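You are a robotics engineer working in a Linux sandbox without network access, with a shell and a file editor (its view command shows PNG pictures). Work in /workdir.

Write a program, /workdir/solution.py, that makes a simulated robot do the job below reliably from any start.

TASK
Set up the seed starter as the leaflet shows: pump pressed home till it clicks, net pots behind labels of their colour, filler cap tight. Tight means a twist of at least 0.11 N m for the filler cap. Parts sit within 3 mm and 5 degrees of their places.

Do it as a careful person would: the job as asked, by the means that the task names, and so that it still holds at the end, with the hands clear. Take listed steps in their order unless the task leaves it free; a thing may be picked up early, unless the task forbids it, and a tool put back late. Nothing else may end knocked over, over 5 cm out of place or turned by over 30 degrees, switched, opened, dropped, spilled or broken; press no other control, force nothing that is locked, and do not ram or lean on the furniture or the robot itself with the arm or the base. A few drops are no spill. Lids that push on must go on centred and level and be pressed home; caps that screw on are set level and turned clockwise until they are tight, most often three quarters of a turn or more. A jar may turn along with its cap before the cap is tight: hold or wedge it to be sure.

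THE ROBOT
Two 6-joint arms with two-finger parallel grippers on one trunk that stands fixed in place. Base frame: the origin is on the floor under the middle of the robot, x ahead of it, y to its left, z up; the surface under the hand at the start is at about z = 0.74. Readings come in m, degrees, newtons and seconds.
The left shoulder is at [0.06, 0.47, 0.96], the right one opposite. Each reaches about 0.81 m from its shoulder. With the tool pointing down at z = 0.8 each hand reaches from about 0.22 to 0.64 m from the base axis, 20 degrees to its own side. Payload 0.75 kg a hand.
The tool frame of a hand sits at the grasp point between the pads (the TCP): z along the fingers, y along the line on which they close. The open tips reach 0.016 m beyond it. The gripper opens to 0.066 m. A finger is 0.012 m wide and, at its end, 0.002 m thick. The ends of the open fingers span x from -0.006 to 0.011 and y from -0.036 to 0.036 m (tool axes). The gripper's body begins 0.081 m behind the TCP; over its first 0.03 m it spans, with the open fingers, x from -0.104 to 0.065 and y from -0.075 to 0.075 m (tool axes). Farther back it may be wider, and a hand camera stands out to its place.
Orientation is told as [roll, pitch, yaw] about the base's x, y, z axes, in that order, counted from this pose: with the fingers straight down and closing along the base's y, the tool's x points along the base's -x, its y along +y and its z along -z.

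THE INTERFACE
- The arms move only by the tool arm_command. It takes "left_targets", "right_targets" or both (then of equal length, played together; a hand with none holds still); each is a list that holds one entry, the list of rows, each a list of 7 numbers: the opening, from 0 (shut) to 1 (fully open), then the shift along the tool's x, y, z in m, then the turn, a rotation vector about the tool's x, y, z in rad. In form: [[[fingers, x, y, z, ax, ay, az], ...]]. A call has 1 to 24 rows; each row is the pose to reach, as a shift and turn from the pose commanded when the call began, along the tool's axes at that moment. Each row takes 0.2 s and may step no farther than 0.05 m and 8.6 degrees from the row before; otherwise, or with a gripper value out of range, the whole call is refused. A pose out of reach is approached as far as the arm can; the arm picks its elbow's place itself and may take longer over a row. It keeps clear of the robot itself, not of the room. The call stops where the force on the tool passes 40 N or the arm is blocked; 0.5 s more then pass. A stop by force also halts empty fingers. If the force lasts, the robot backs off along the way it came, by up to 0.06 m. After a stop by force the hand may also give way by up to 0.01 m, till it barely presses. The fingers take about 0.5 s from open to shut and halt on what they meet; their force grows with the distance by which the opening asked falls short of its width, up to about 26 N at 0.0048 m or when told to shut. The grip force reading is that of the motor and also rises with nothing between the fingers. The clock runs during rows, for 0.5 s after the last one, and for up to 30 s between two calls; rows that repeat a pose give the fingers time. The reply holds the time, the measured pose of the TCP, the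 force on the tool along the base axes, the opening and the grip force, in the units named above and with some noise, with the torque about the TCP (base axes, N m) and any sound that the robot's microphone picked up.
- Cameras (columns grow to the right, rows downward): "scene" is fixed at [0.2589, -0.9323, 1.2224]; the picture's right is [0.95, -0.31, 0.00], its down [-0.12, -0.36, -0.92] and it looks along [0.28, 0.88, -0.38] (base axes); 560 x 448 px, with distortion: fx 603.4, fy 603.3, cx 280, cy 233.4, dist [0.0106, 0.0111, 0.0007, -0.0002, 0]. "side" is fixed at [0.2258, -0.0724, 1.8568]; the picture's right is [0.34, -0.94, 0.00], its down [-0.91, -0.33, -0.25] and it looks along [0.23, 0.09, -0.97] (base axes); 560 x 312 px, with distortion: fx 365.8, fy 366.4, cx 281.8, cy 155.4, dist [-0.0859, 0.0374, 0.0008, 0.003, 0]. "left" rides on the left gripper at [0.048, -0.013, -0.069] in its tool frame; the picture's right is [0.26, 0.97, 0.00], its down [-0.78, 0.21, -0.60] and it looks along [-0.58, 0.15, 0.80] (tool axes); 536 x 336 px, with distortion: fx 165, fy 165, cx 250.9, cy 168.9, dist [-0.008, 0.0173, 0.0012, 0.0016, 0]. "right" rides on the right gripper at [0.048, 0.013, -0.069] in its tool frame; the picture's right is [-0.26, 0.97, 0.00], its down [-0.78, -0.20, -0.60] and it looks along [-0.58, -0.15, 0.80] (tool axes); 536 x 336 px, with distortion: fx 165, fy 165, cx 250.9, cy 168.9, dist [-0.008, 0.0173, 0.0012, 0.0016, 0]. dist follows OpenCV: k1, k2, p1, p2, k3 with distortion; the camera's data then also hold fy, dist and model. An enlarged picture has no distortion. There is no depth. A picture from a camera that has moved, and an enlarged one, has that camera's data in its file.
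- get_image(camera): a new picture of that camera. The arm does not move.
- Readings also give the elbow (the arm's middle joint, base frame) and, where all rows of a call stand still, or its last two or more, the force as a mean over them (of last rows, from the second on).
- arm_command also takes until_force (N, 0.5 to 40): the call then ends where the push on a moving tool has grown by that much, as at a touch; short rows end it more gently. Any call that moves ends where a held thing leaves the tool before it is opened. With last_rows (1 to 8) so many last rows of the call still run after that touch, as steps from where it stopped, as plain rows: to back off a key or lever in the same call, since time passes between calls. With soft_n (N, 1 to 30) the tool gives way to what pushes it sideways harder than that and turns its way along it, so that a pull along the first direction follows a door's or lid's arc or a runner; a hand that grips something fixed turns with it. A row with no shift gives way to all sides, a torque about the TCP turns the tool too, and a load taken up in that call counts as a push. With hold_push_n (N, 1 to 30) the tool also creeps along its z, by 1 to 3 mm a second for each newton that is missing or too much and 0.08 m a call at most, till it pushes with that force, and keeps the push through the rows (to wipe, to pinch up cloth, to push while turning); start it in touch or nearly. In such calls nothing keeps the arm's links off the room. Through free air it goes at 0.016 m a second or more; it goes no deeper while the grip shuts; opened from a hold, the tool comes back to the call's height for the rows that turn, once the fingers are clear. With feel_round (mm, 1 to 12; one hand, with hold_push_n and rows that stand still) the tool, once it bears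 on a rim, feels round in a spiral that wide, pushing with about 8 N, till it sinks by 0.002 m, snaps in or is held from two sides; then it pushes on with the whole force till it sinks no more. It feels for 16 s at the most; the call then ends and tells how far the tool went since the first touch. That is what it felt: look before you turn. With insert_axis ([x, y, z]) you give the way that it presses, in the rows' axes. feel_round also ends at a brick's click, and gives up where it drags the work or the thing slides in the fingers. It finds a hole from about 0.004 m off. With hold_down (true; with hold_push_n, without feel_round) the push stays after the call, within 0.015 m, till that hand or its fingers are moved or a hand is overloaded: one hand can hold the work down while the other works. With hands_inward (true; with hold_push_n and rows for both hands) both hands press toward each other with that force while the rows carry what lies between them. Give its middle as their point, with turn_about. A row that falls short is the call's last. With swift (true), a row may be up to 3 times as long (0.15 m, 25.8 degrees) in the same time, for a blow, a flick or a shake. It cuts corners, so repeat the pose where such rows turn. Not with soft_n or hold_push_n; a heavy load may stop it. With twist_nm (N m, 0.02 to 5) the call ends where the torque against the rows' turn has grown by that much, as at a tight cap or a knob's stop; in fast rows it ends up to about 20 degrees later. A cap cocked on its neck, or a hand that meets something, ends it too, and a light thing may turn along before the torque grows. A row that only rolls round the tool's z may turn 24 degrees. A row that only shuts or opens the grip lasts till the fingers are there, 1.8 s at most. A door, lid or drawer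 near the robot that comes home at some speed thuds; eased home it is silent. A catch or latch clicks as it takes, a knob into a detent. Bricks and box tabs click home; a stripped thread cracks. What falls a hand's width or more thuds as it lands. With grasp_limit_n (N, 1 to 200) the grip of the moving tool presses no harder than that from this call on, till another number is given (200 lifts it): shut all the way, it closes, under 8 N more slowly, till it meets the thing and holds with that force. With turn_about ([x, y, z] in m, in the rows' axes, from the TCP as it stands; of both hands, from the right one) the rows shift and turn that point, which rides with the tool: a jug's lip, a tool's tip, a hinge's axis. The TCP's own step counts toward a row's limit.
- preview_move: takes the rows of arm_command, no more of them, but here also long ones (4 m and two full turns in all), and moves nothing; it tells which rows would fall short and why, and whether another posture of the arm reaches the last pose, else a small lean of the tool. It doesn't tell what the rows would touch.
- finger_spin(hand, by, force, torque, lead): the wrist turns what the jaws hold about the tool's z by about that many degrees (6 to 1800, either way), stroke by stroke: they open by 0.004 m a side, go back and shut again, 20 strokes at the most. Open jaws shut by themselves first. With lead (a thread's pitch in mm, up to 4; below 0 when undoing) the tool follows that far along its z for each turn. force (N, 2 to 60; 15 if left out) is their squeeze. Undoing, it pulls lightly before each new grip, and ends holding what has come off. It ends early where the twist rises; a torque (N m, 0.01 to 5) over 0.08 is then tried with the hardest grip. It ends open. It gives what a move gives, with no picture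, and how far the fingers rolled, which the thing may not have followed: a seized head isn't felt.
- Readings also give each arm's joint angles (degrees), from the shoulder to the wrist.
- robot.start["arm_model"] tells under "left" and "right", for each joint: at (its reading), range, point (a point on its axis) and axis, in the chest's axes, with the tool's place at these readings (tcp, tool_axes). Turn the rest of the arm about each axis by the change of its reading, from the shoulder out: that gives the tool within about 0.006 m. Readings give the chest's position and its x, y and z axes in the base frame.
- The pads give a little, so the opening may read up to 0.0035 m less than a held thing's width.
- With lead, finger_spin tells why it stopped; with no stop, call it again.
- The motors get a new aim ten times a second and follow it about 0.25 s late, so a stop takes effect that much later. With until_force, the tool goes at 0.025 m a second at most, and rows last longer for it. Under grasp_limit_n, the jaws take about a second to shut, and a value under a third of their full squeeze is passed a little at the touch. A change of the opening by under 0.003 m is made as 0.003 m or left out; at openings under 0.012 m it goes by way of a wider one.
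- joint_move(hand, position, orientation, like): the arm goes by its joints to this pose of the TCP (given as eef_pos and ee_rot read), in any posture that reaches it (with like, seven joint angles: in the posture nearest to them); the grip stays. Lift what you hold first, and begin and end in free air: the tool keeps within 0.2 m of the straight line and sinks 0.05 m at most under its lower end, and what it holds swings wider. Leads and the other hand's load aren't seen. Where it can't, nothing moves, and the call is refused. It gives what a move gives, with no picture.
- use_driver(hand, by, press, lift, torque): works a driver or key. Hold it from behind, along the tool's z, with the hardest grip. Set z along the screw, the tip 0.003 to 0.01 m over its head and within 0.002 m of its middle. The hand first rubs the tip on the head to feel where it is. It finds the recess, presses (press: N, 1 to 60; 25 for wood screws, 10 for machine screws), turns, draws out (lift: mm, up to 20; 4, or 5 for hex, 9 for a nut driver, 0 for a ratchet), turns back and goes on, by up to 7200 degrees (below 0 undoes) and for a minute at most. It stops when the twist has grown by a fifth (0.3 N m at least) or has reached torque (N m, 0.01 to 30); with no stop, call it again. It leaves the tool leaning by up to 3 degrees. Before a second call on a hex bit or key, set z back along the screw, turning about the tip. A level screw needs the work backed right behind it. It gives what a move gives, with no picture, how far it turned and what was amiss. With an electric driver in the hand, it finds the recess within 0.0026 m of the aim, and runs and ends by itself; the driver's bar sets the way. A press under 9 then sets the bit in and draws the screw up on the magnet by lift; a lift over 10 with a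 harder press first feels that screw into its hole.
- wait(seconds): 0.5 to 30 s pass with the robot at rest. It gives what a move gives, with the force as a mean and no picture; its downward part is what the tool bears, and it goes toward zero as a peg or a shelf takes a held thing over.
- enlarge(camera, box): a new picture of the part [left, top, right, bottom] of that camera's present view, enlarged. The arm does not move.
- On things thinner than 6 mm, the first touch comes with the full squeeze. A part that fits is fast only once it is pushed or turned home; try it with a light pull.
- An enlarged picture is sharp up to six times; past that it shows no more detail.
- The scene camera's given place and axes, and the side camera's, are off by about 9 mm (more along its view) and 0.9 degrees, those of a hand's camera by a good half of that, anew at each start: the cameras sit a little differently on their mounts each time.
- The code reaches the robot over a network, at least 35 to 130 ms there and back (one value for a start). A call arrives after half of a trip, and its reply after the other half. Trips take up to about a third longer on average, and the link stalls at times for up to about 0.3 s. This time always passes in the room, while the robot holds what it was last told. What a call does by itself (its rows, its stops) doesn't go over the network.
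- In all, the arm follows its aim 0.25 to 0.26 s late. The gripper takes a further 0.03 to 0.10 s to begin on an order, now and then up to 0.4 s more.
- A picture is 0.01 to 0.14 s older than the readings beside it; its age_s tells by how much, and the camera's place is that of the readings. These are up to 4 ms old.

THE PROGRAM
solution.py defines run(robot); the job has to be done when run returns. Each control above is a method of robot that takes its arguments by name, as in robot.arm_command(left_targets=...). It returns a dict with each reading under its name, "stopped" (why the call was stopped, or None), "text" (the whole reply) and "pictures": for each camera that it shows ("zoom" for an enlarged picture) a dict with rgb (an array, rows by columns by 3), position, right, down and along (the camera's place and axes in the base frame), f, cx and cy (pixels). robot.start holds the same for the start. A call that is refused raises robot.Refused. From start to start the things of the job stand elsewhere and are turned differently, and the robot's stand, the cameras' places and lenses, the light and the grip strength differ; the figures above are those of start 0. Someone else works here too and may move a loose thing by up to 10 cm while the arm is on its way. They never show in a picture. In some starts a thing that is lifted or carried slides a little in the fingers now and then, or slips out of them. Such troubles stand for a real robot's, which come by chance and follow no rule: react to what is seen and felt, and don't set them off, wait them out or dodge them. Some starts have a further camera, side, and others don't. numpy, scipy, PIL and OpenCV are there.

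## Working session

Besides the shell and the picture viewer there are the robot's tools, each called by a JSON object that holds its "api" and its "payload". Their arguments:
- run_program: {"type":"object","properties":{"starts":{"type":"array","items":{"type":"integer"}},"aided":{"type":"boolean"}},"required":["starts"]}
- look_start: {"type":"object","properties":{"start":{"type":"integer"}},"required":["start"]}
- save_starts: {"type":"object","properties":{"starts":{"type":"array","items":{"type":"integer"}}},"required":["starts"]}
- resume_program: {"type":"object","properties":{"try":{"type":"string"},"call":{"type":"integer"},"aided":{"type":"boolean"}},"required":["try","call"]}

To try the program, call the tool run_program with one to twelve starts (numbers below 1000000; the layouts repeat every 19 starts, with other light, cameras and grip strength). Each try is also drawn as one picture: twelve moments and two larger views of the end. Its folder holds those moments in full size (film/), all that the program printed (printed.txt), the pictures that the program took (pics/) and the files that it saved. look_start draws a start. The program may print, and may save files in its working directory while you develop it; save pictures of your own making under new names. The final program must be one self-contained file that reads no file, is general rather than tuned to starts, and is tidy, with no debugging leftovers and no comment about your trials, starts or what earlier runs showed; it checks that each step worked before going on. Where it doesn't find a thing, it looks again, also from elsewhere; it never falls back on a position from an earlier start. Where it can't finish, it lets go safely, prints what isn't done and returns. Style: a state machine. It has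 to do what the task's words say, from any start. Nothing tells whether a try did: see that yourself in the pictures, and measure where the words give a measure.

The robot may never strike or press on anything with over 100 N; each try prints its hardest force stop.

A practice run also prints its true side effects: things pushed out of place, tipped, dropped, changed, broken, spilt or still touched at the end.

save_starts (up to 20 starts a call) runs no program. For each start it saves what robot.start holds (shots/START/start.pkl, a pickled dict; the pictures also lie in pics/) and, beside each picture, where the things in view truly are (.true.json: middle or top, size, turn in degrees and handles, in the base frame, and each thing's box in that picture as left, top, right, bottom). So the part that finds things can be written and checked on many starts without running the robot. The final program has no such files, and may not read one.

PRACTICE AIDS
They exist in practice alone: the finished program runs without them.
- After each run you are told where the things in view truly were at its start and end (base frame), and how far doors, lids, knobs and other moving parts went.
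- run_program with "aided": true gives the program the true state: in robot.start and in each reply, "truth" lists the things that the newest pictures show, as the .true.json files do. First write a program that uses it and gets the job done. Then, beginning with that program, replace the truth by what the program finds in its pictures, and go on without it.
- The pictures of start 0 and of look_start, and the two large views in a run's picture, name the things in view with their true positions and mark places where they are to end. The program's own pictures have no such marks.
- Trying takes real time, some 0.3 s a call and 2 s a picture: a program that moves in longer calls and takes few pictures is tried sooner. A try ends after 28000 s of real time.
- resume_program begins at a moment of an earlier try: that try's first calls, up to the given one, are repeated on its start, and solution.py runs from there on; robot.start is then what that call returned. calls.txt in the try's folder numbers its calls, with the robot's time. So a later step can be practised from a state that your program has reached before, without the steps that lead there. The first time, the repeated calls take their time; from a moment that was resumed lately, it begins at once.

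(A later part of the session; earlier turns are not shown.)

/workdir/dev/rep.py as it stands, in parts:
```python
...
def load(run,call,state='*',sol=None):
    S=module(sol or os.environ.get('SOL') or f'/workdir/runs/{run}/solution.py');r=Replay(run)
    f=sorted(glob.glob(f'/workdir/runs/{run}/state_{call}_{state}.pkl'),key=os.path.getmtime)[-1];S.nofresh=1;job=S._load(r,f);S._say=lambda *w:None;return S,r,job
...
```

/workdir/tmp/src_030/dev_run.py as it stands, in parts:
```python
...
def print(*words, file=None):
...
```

View /workdir/tmp/x.png

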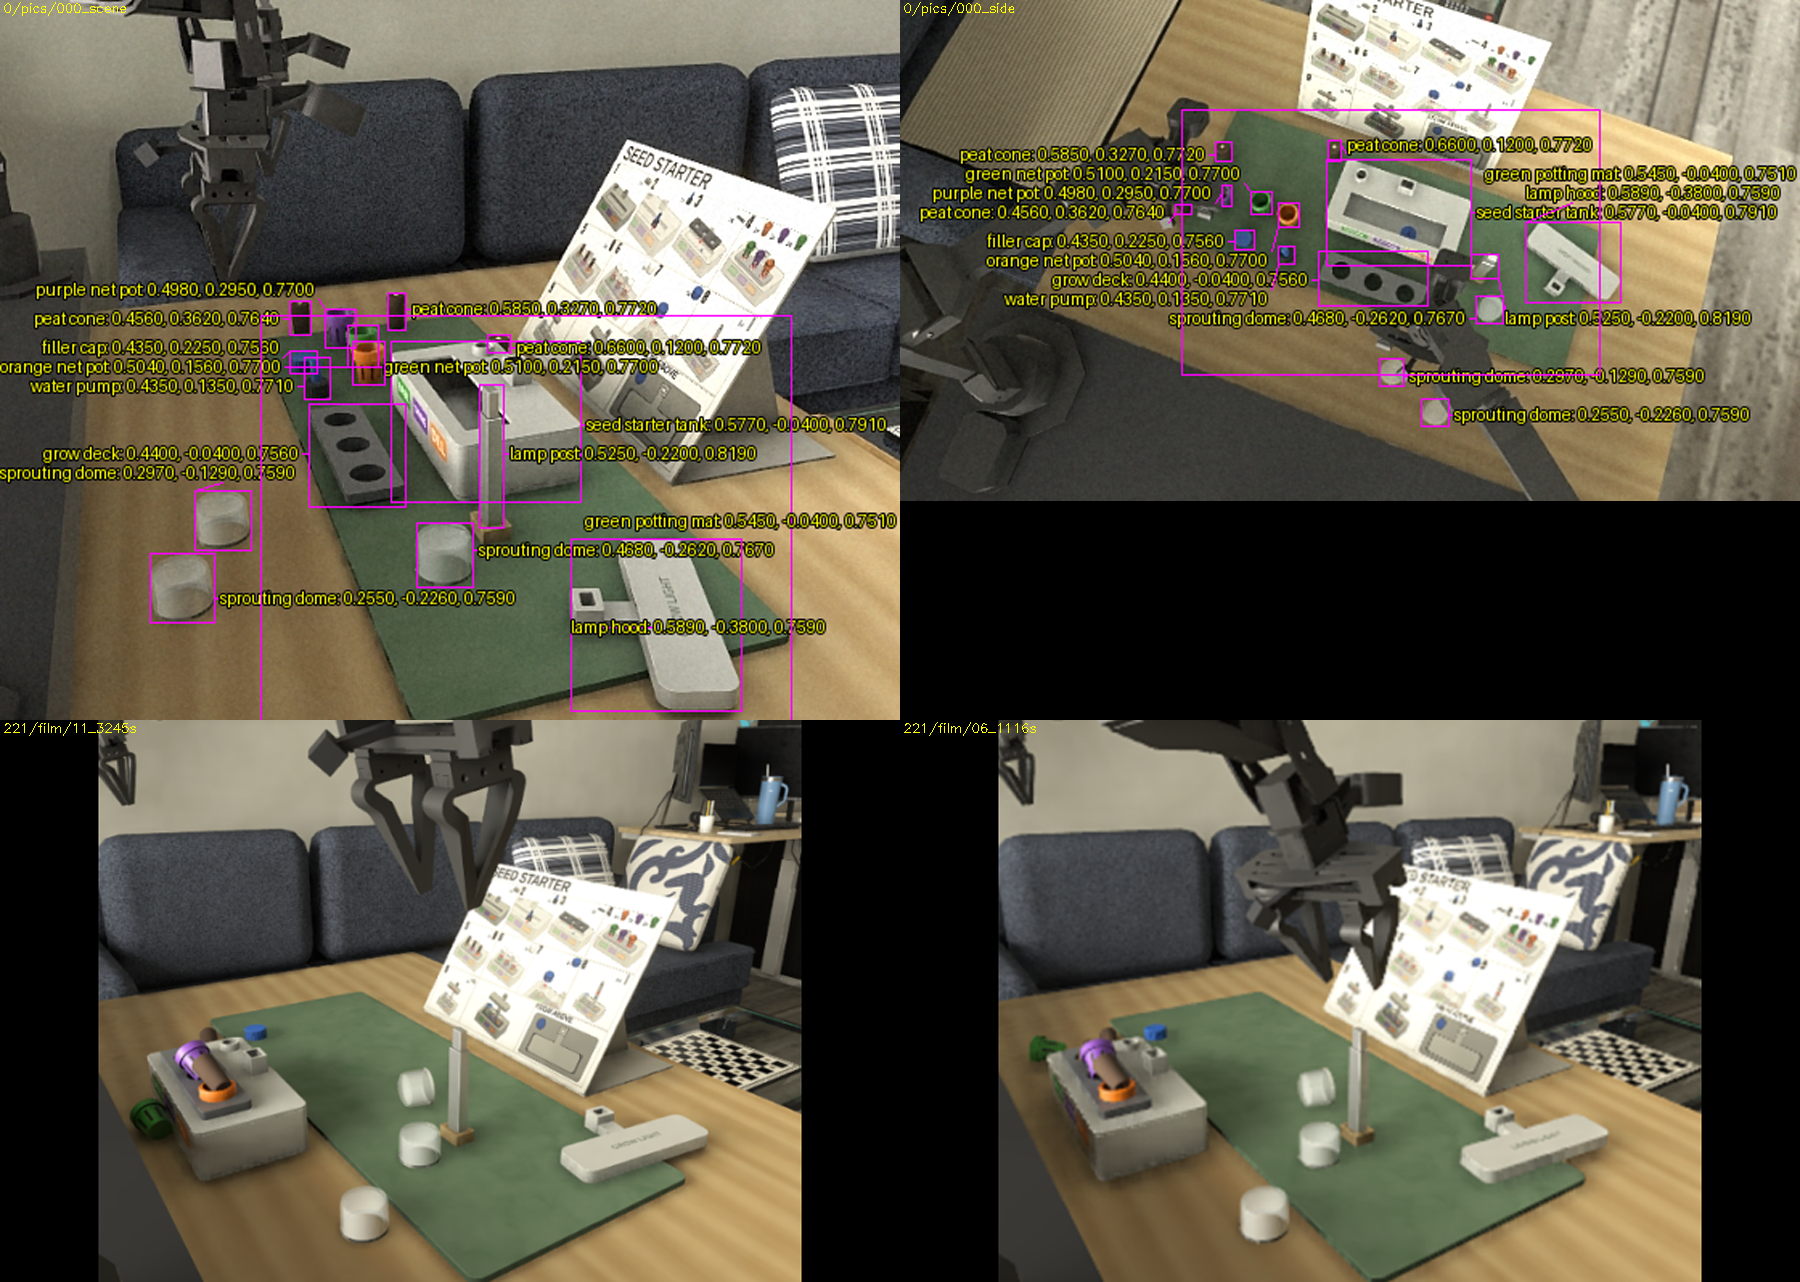

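```bash
cd /workdir; cat > dev/plate.py <<'E'
import json,glob,sys,numpy as np,cv2
run=sys.argv[1]
c=[]
for f in sorted(glob.glob(f'/workdir/runs/{run}/pics/*.json')):
    j=json.load(open(f))
    p=np.array(j['position']);R=np.array([j['right'],j['down'],j['along']])
    im=f[:-5]+'.png'
    ok=0
    for y in np.linspace(-.15,.15,7):
        q=R@(np.array([.19,y,.74])-p)
        if q[2]>.05:
            u,v=j['f']*q[0]/q[2]+j['cx'],j['f']*q[1]/q[2]+j['cy']
            ok+=(20<u<500 and 20<v<320)
    if ok>=3: c.append((p[0],p[2],im,j['f']))
c.sort()
print(len(c))
for x in c[:3]+c[-6:]: print(x)
E
python3 dev/plate.py 030_start221
```

```text
89
(np.float64(0.1556), np.float64(1.9673), '/workdir/runs/030_start221/pics/000_side.png', 386.0)
(np.float64(0.2559), np.float64(0.9551), '/workdir/runs/030_start221/pics/518_zoom.png', 223.7)
(np.float64(0.2666), np.float64(1.0151), '/workdir/runs/030_start221/pics/1421_zoom.png', 304.3)
(np.float64(0.4314), np.float64(1.017), '/workdir/runs/030_start221/pics/1962_zoom.png', 342.3)
(np.float64(0.4316), np.float64(1.0176), '/workdir/runs/030_start221/pics/1499_zoom.png', 342.3)
(np.float64(0.4316), np.float64(1.0192), '/workdir/runs/030_start221/pics/639_zoom.png', 344.4)
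(np.float64(0.4317), np.float64(1.0162), '/workdir/runs/030_start221/pics/2117_zoom.png', 340.3)
(np.float64(0.4319), np.float64(1.0033), '/workdir/runs/030_start221/pics/1970_zoom.png', 346.7)
(np.float64(0.432), np.float64(1.0186), '/workdir/runs/030_start221/pics/992_zoom.png', 344.4)
```

```bash
cd /workdir; cat >> dev/plate.py <<'E'
pick=[c[i] for i in np.linspace(2,len(c)-1,6).astype(int)]
out=[]
for x,z,im,_ in pick:
    j=json.load(open(im[:-4]+'.json'));I=cv2.imread(im);I=(255*(I/255.)**.55).astype(np.uint8)
    s=600/I.shape[1];I=cv2.resize(I,None,fx=s,fy=s)
    p=np.array(j['position']);R=np.array([j['right'],j['down'],j['along']])
    for (X,Z),col in (((.18,.74),(0,0,255)),((.2,.74),(0,255,0)),((.16,.74),(255,0,0))):
        for y in np.linspace(-.4,.4,41):
            q=R@(np.array([X,y,Z])-p)
            if q[2]>.05: cv2.circle(I,(int(s*(j['f']*q[0]/q[2]+j['cx'])),int(s*(j['f']*q[1]/q[2]+j['cy']))),1,col,-1)
    cv2.putText(I,'%.3f %.3f'%(x,z),(5,20),0,.6,(0,255,255),1)
    J=np.zeros((600,600,3),np.uint8);J[:min(600,I.shape[0])]=I[:600];out.append(J)
cv2.imwrite('/workdir/tmp/x.png',np.vstack([np.hstack(out[:3]),np.hstack(out[3:])]))
E
python3 dev/plate.py 030_start221 >/dev/null
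```

```text
(no output)
```

View /workdir/tmp/x.png

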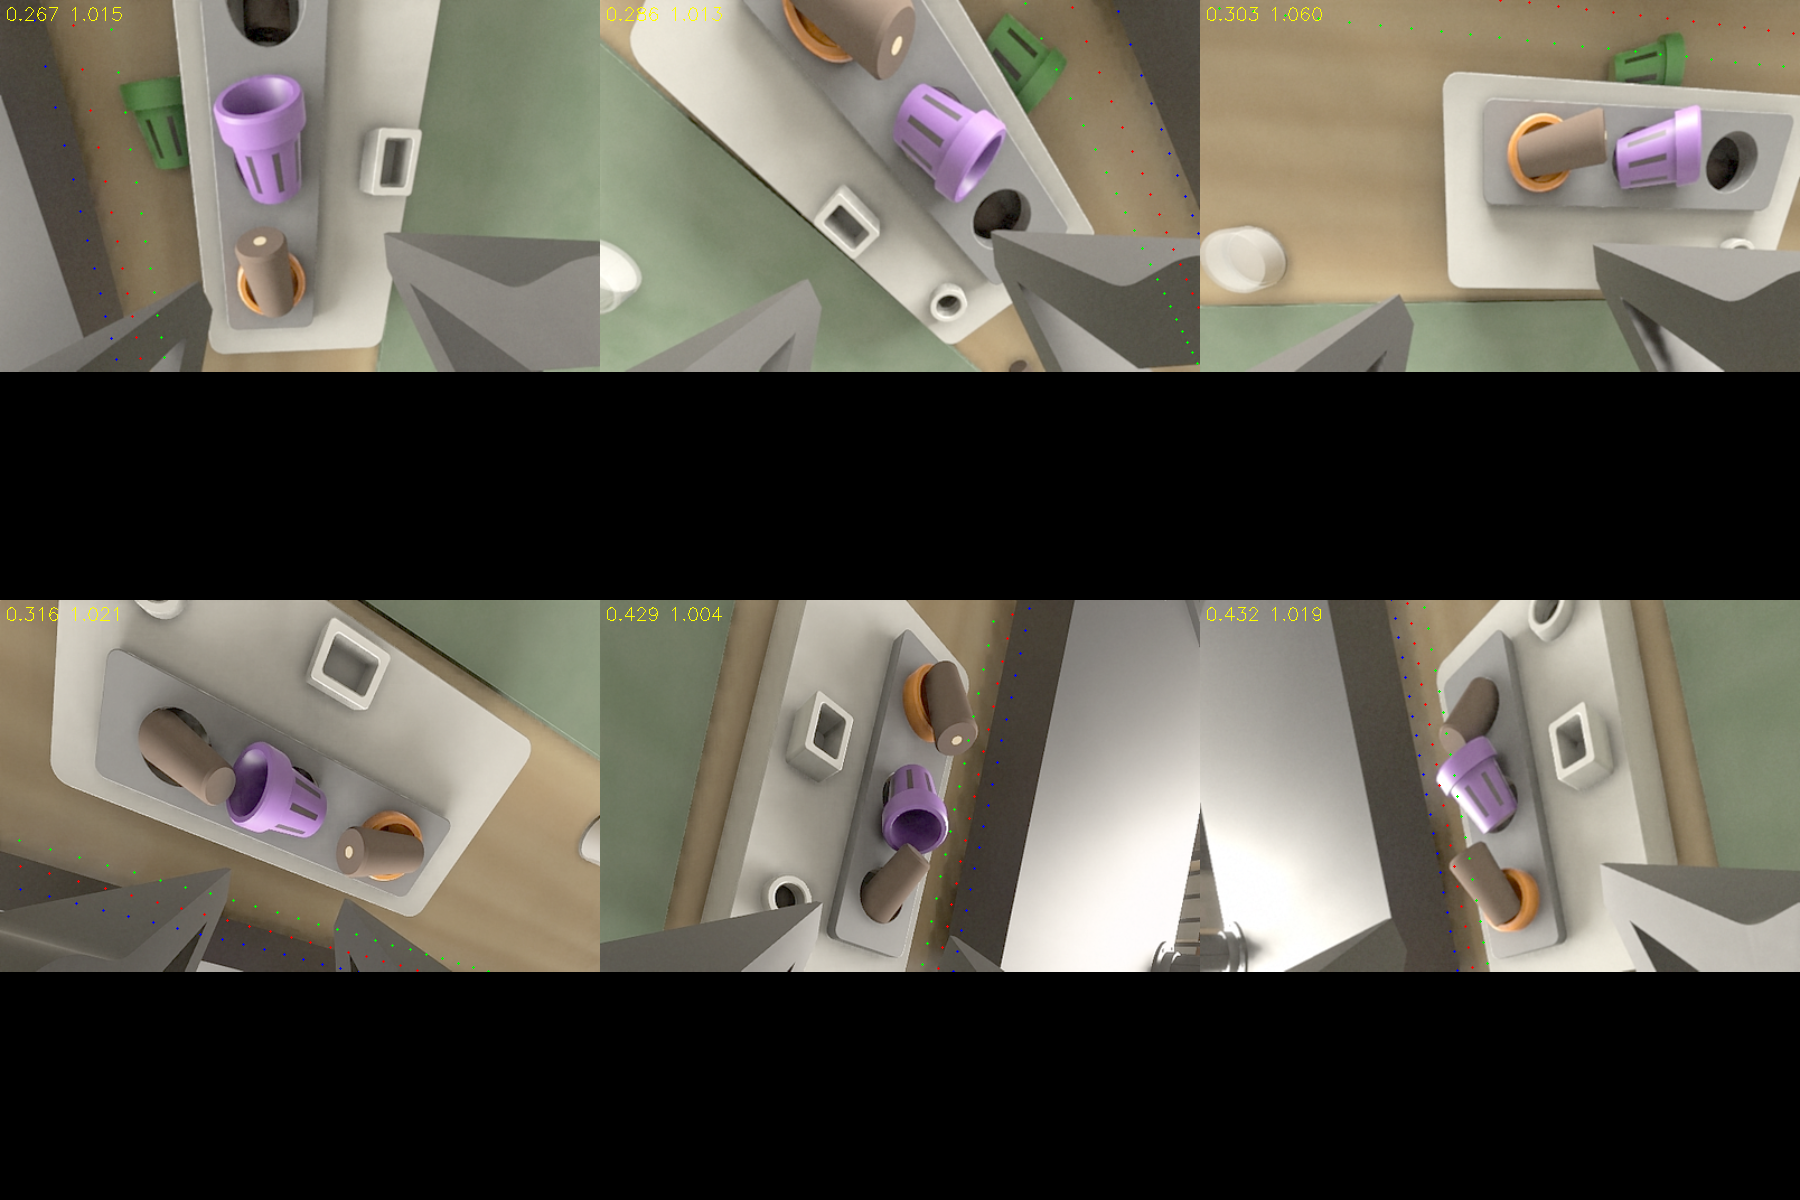

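```bash
cd /workdir; cat dev/rep.py; cat src/dev_log.py src/dev_run.py; cat src/m6*.py
```

```text
"""rep.py RUN [first_call] : replays a run offline from the state at first_call using that run's own solution.py (or SOL env)"""
import sys,os,glob,pickle,types,runpy,numpy as np,cv2
sys.path.insert(0,'/workdir/dev');import mont
np.set_printoptions(precision=2,suppress=True,linewidth=190)
def module(path):
    m=types.ModuleType('<run_path>');sys.modules['<run_path>']=m;exec(compile(open(path).read(),path,'exec'),m.__dict__);return m
class End(Exception): pass
class Replay:
    class Refused(Exception): pass
    def __init__(s,run):
        s.L=pickle.load(open(f'/workdir/runs/{run}/log.pkl','rb'));s.start=s.L['start'];s.first=s.L.get('first',0);s.count=s.first;s.sights=[];s.truth=None
    def __getattr__(s,name):
        if name not in('arm_command','enlarge','wait','joint_move','get_image'): raise AttributeError(name)
        def call(**k):
            i=s.count-s.first
            if i>=len(s.L['calls']) or s.L['calls'][i][0]!=name: raise End(f'at {s.count}')
            s.count+=1;r=dict(s.L['calls'][i][2]);r['pictures']={c:{**p,'rgb':cv2.imdecode(p['rgb'],1)} for c,p in r['pictures'].items()};s.truth=r.get('truth') or s.truth;return r
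        return call
def load(run,call,state='*',sol=None):
    S=module(sol or os.environ.get('SOL') or f'/workdir/runs/{run}/solution.py');r=Replay(run)
    f=sorted(glob.glob(f'/workdir/runs/{run}/state_{call}_{state}.pkl'),key=os.path.getmtime)[-1];S.nofresh=1;job=S._load(r,f);S._say=lambda *w:None;return S,r,job
def draw(S,v,mesh,seen,im=None,col=(255,0,0),s=1,n=150):
    if im is None: im=cv2.resize(v.rgb,None,fx=s,fy=s,interpolation=cv2.INTER_CUBIC)
    P,_,_=S.Tracer(v,mesh,masked=False).outline(seen,n);A=S.apply(seen,P)
    for u in (v.pixels(A[A[:,2]>.01])+.5)*s-.5:
        if abs(u).max()<5000: cv2.circle(im,tuple(int(round(a*16)) for a in u),12,col,-1,cv2.LINE_AA,4)
    return im
def show(ims,cols,w): mont.mont([np.ascontiguousarray(i[:,:,::-1]) for i in ims],cols,w)
if __name__=='__main__':
    run=sys.argv[1];want=[int(a) for a in sys.argv[2:]];ims=[]
    states=sorted({int(os.path.basename(f).split('_')[1]) for f in glob.glob(f'/workdir/runs/{run}/state_*')})
    for c in want:
        S,r,job=load(run,max(s for s in states if s<c))
        try:
            while r.count<c: job.step()
        except Exception as e: pass
        p=r.L['calls'][c-1-r.first][2]['pictures']['zoom'];im=cv2.imdecode(p['rgb'],1)
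        for (n,k,g),col in zip([x for x in r.sights if x[0]==c],[(255,0,0),(0,255,0),(255,255,0),(0,255,255)]*3): draw(S,g.view,k.mesh,g.seen,im,col)
        cv2.putText(im,str(c),(3,16),0,.6,(255,255,0),2);ims.append(im)
    show(ims,min(3,len(ims)) if len(ims)!=4 else 2,440 if len(ims)>4 or len(ims)==3 else 536)
import pickle as _pickle, time as _time, os as _os


class Logged:
    """Development only: records every call."""

    def __init__(self, robot):
        self._robot, self.start, self.Refused = robot, robot.start, robot.Refused
        self.calls, self.truth, self.count = [], robot.start.get("truth"), 0
        self.note = ""

    def __getattr__(self, name):
        if name not in ("arm_command", "enlarge", "get_image", "wait", "joint_move", "finger_spin", "preview_move"):

        def call(**arguments):
            reply = getattr(self._robot, name)(**arguments)
            self.count += 1
            kept = dict(reply)
            kept["pictures"] = {key: {**picture, "rgb": cv2.imencode(".png", picture["rgb"])[1]}
                                for key, picture in (reply.get("pictures") or {}).items()}
            self.truth = reply.get("truth") or self.truth
            self.calls.append((name, arguments, kept, self.note, _time.process_time()))
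            return reply
        return call

    def save(self, **more):
        _pickle.dump(dict(start=self.start, calls=self.calls, **more), open("log.pkl", "wb"))
import io as _io, traceback as _tb, glob as _glob, json as _json
_NAMES = {'seed starter tank': TANK, 'grow deck': DECK, 'green net pot': POTS['green'], 'purple net pot': POTS['purple'],
          'orange net pot': POTS['orange'], 'peat cone': CONE, 'sprouting dome': DOME, 'lamp post': POST,
          'lamp hood': HOOD, 'water pump': PUMP, 'filler cap': CAP}


def _shared(robot):
    table = {"robot": robot, **{"kind " + name: kind for name, kind in _NAMES.items()}}
    table.update({name: value for name, value in globals().items()
                  if isinstance(value, Obstacle) or isinstance(value, type) and value.__module__ == Job.__module__})
    return table


def _dump(job, robot, path):
    ids = {id(value): name for name, value in _shared(robot).items()}
    for view in job.views:
        view.fields = {}
        for name in ("image", "colours", "clear"):
            view.__dict__.pop(name, None)

    class P(_pickle.Pickler):
        def persistent_id(self, value):
            return ids.get(id(value))
    with open(path, "wb") as file:
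        P(file).dump((job, robot.count))


def _load(robot, path):
    table = _shared(robot)

    class U(_pickle.Unpickler):
        def persistent_load(self, name):
            return table[name]
    job, robot.count = U(open(path, "rb")).load()
    for arm in job.arms:
        arm.__dict__.setdefault("sounds", "")
    job.world.__dict__.setdefault("misses", [])
    job.__dict__.setdefault("tank_searches", 0)
    job.__dict__.setdefault("inspection_due", False)
    return job


def _say(*words):
    with open("trace.txt", "a") as file:
        print(*words, file=file)


_measure = measure_grasp


def print(*words, file=None):
    import builtins
    if file is not None:
        return builtins.print(*words, file=file)
    _say("  TROUBLE", *words)
    if "Trouble" not in _tb.format_exc(limit=0) and "NoneType: None" not in _tb.format_exc(limit=0):
        _say(_tb.format_exc(limit=-3))


def measure_grasp(world, arm, *more):
    before = arm.grasp.pose
    seen = _measure(world, arm, *more)
    change = motion_of(inverse(arm.grasp.pose) @ before)
    _say("     grasp", seen, (change[:3] / MM).round(1), (change[3:] / DEG).round(1), "w", round(arm.width / MM, 1))
    return seen


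_sight = sight


def sight(world, view, thing, covariance, radius=0.0, pose=None):
    found = _sight(world, view, thing, covariance, radius, pose)
    start = thing.pose if pose is None else pose
    _say("     sight #%d" % view.arm.robot.count, thing.kind.name, "m%.2f s%.2f t%.2f" % (found.match, found.share, tint(found, thing.kind)),
         ((apply(found.pose, thing.kind.mesh.centre) - apply(start, thing.kind.mesh.centre)) / MM).round(1),
         (pose_change(start, found.pose)[3:] / DEG).round(1))
    if hasattr(view.arm.robot, "sights"):
        view.arm.robot.sights.append((view.arm.robot.count, thing.kind, found))
    return found


_lower = Fitter.lower


def _logged_lower(self, height, *more, **named):
    left = _lower(self, height, *more, **named)
    _say("     lower to %.1f" % (height / MM), named.get("force", ""), "->", (self.place / MM).round(1), self.arm.reply[self.arm.side + "_contact_force"], self.arm.reply["stopped"] or "", self.arm.reply.get("heard", ""))
    if 0 and self.arm.held and self.arm.held.kind is HOOD and _json.load(open("/workdir/tmp/dev.json")).get("only"):
        snap(self.arm, self.arm.held.pose[:3, 3], 0.1)
        t = {t["name"]: t for t in self.arm.robot.truth}
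        if "lamp post" in t and "lamp hood" in t:
            _say("         ", [(t[n]["centre"], t[n]["yaw"], t[n]["tilt"], t[n]["foot_top_z"]) for n in ("lamp post", "lamp hood")])
    return left


Fitter.lower = _logged_lower


_CONFIG = _json.load(open("/workdir/tmp/dev.json"))


def _truth_line(job, robot):
    things = {t["name"]: t for t in robot.truth or []}
    if "seed starter tank" in things:
        robot.true_tank = things["seed starter tank"]
    tank = getattr(robot, "true_tank", None)
    mine = [t for t in robot.truth or [] if job.part and _NAMES.get(t["name"]) is job.part.kind]
    if tank and mine:
        frame = inverse(planar(*tank["centre"], tank["yaw"] * DEG) @ shift([0, 0, -0.043]))
        t = min(mine, key=lambda t: length(np.array(t["centre"]) - job.part.centre))
        _say("     TRUE", t["name"], (apply(frame, np.array(t["centre"])) / MM).round(1), "yaw", round(wrap((t["yaw"] - tank["yaw"]) * DEG) / DEG),
             "tilt", t["tilt"], "| believed", (apply(inverse(job.tank.pose), job.part.centre) / MM).round(1))


def _drive(job, robot, config, save=True):
    np.set_printoptions(suppress=True, linewidth=200)
    while job.state != "done":
        if save:
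            _dump(job, robot, "state_%d_%s.pkl" % (robot.count, job.state))
        move = job.move
        _say("#%d t%.0f" % (robot.count, max(arm.reply["time"] for arm in job.arms)), job.state,
             job.part.kind.name if job.part else "",
             "%s lean %d w%.0f cost %.1f" % (move.arm.side, 180 - lean_of(move.pose @ move.grip.pose) / DEG, move.grip.width / MM, move.cost)
             if move and job.state in ("pick", "carry") else "")
        here = job.state + (" " + job.part.kind.name if job.part else "")
        if any(here.startswith(stop) for stop in config.get("stop", [])):
            return
        robot.note, state = here, job.state
        if state == "next_part" and config.get("only"):
            job.slots = [slot for slot in job.slots if any(word in slot.kind.name for word in config["only"])]
        job.step()
        if job.state == "finish" and config.get("late") and job.slots and job.slots[-1].thing and not hasattr(job, "late"):
            job.late, job.state = True, "recover"
            _say("  TROUBLE (late recover test)")
        if state == "check":
            _truth_line(job, robot)


def run(robot):
    cv2.setNumThreads(1)
    config = _CONFIG
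    robot = Logged(robot)
    try:
        if robot.start["time"] > 0.3:
            job = _load(robot, config["resume"])
            robot.first = robot.count
            _say("resumed", config["resume"], robot.start["time"], max(arm.reply["time"] for arm in job.arms))
        else:
            job = Job(robot)
        if "experiment" in globals():
            experiment(job, robot)
        else:
            _drive(job, robot, config)
    except Exception:
        _say(_tb.format_exc(limit=-1) if "Trouble" in _tb.format_exc(limit=0) else _tb.format_exc(limit=-3))
    finally:
        import resource
        _say("RSS", resource.getrusage(resource.RUSAGE_SELF).ru_maxrss // 1024, "cpu", round(_time.process_time()))
        robot.save(first=getattr(robot, "__dict__").get("first", 0))
# ------------------------------------------------------------------------------ pictures

GAZE = np.arctan(0.56)
HUE_GAIN = 3.0
# Each colour's log(red / green) and log(blue / green) under white light, and how far they scatter.
COLOURS = {"mat": (-0.19, -0.21, 0.04), "wood": (0.17, -0.31, 0.04), "pale": (0.0, -0.01, 0.085),
           "brown": (0.17, -0.13, 0.04), "blue": (-0.48, 0.56, 0.17), "green": (-0.69, -0.76, 0.2),
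           "purple": (0.44, 0.79, 0.2), "orange": (0.55, -0.95, 0.22)}


class View:
    """An enlarged picture from a hand camera, with the arm's state when it was taken."""

    def __init__(self, arm, picture):
        self.arm, self.joints, self.width = arm, arm.joints, arm.width
        self.load = [(arm.held.kind.mesh, inverse(arm.mount()) @ arm.hold)] if arm.held else []
        self.rgb, self.focal = picture["rgb"], picture["f"]
        self.centre = np.array([picture["cx"], picture["cy"]]) - 0.5
        self.fields = {}

    @property
    def pose(self):
        return self.arm.camera(self.joints)

    def pixels(self, seen):
        """Where points of the camera's frame fall in the picture."""
        return seen[..., :2] / np.maximum(seen[..., 2:], 5 * MM) * self.focal + self.centre

    def homography(self, height):
        """The map from the cells over the table, at a height, to the picture."""
        camera = inverse(self.pose)
        plane = np.c_[camera[:3, Y] * CELL, camera[:3, X] * CELL, apply(camera, CELLS[0, 0] + height * UP)]
        return np.array([[self.focal, 0, self.centre[0]], [0, self.focal, self.centre[1]], [0, 0, 1]]) @ plane

    def paint(self, mask, mesh, seen, value):
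        """Fills in the silhouette of a mesh whose pose in the camera's frame is given."""
        quads = apply(seen, mesh.quads[mesh.facing(inverse(seen)[:3, 3])])
        for quad in np.clip(self.pixels(quads[quads[..., Z].max(1) > 5 * MM]), -9000, 9000):
            cv2.fillConvexPoly(mask, np.round(quad).astype(np.int32), value)
        return mask

    def blurred(self, blur):
        return cv2.GaussianBlur(self.rgb.astype(np.float32), (0, 0), blur)

    @cached_property
    def image(self):
        return self.blurred(0.8)

    @cached_property
    def clear(self):
        """1 where the picture is not covered by the fingers, else 0."""
        mask = np.zeros(self.rgb.shape[:2], np.uint8)
        mask[3:-3, 3:-3] = 1
        self.paint(mask, finger_mesh(self.width, 1.3), inverse(self.arm.mount()), 0)
        return cv2.erode(mask, np.ones((3, 3))).astype(np.float32)

    def chroma(self):
        level = np.log(self.blurred(1.3) + 4)
        return level[..., ::2] - level[..., 1:2]

    @cached_property
    def colours(self):
        """The index of each pixel's colour."""
        red, blue = np.moveaxis(self.chroma() - np.float32(self.arm.colour_cast), -1, 0)
        return np.argmin([((red - r) ** 2 + (blue - b) ** 2) / (2 * scatter ** 2) + np.float32(2 * np.log(scatter))
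                          for r, b, scatter in COLOURS.values()], 0).astype(np.uint8)

    def shows(self, names):
        return np.float32([name in names for name in COLOURS])[self.colours]

    def structure(self, blur):
        """The products xx, yy and xy of the picture's slopes."""
        image = self.blurred(blur)
        across, down = (emphasised(cv2.Sobel(image, cv2.CV_32F, *way) / 8, image) for way in ((1, 0), (0, 1)))
        return [np.einsum("ijk,ijk->ij", a, b) for a, b in ((across, across), (down, down), (across, down))]

    @cached_property
    def faint(self):
        """The slope of an edge that just stands out from the picture's grain."""
        xx, yy, _ = self.structure(0.8)
        return float(np.sqrt(8 * np.percentile((xx + yy)[::3, ::3], 35) + 1))

    def orientation(self, blur):
        """The way of the edges at each pixel, as a vector of twice their angle that is shorter for faint ones."""
        blur = 0.8 * 1.5 ** max(0, round(np.log(blur / 0.8) / np.log(1.5)))
        if blur not in self.fields:
            xx, yy, xy = self.structure(blur)
            self.fields = {blur: np.dstack([xx - yy, 2 * xy]) / (xx + yy + (0.8 * self.faint / blur) ** 2)[..., None]}
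        return self.fields[blur]


def emphasised(change, colour):
    """A change of colour with its change of hue made larger, as shadows and shading leave the hue alone."""
    way = unit(colour + 8)
    return HUE_GAIN * change + (1 - HUE_GAIN) * np.einsum("...k,...k->...", change, way)[..., None] * way


def sample(image, pixels):
    """The image's values at an array of pixels with two leading axes."""
    return cv2.remap(image, pixels.astype(np.float32), None, cv2.INTER_LINEAR)


def colour_cast(views):
    """The shift of chroma that best brings the two commonest colours, mat and wood, to their own."""
    chroma = np.vstack([view.chroma()[::4, ::4][view.clear[::4, ::4] > 0] for view in views])
    counts = cv2.GaussianBlur(np.histogram2d(*chroma.T, 200, [(-1, 1)] * 2)[0], (0, 0), 2)
    casts = grid(*[np.arange(-40, 41)] * 2)
    mat, wood = (counts[tuple((casts + np.round(np.multiply(COLOURS[name][:2], 100)).astype(int) + 100).T)]
                 for name in ("mat", "wood"))
    return (casts[np.argmax(mat * wood)] + 0.5) / 100


def snap(arm, point, field):
    """A picture around a point, high enough to show a field of that size there."""
    if arm.restless:
        arm.pause()
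    size, focal, centre = arm.lens
    seen = apply(inverse(arm.camera()), point)
    depth = max(seen[Z], 0.02)
    half = size / 2 * np.clip(field * focal / depth / size[1], 1 / 6, 0.75)
    middle = np.clip(seen[:2] / depth * focal + centre, half, size - half)
    box = np.round(np.r_[middle - half, middle + half]).astype(int).tolist()
    return View(arm, arm.robot.enlarge(camera=arm.side, box=box)["pictures"]["zoom"])


def viewpoints(arm, point, distances):
    """Joint angles from which the camera has a point clear of the fingers, and the ways from it to the camera."""
    distance, bearing, slant, roll = grid(distances, full_turn(16), np.array([8, 20, 32, 44, 56]) * DEG,
                                          full_turn(16)).T
    frames = shift(point) @ about(Z, bearing) @ about(Y, slant) @ about(Z, roll) @ shift(np.outer(distance, UP))
    joints = arm.solve(frames @ about(X, np.pi - GAZE) @ inverse(arm.mount()))
    usable = strain(joints) < 3
    return joints[usable], frames[usable, :3, Z]


def visit(world, arm, joints, cost, margin=25 * MM):
    """Moves to the cheapest of the given postures that has room and a way to it; tells whether there was one."""
    batches = np.array_split(joints[np.argsort(cost)], len(joints) // 24 + 1) if len(joints) else []
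    for goal in islice((goal for batch in batches for goal in batch[world.room(arm, batch) > margin][:3]), 30):
        if world.route(arm, goal) is not None:
            world.travel(arm, goal)
            return True
    return False


def journey(arm, joints):
    """A cost for the length of the way to each posture."""
    return length((joints - arm.joints) * [1.5, 1.5, 1, 0.6, 0.6, 0.4])
```

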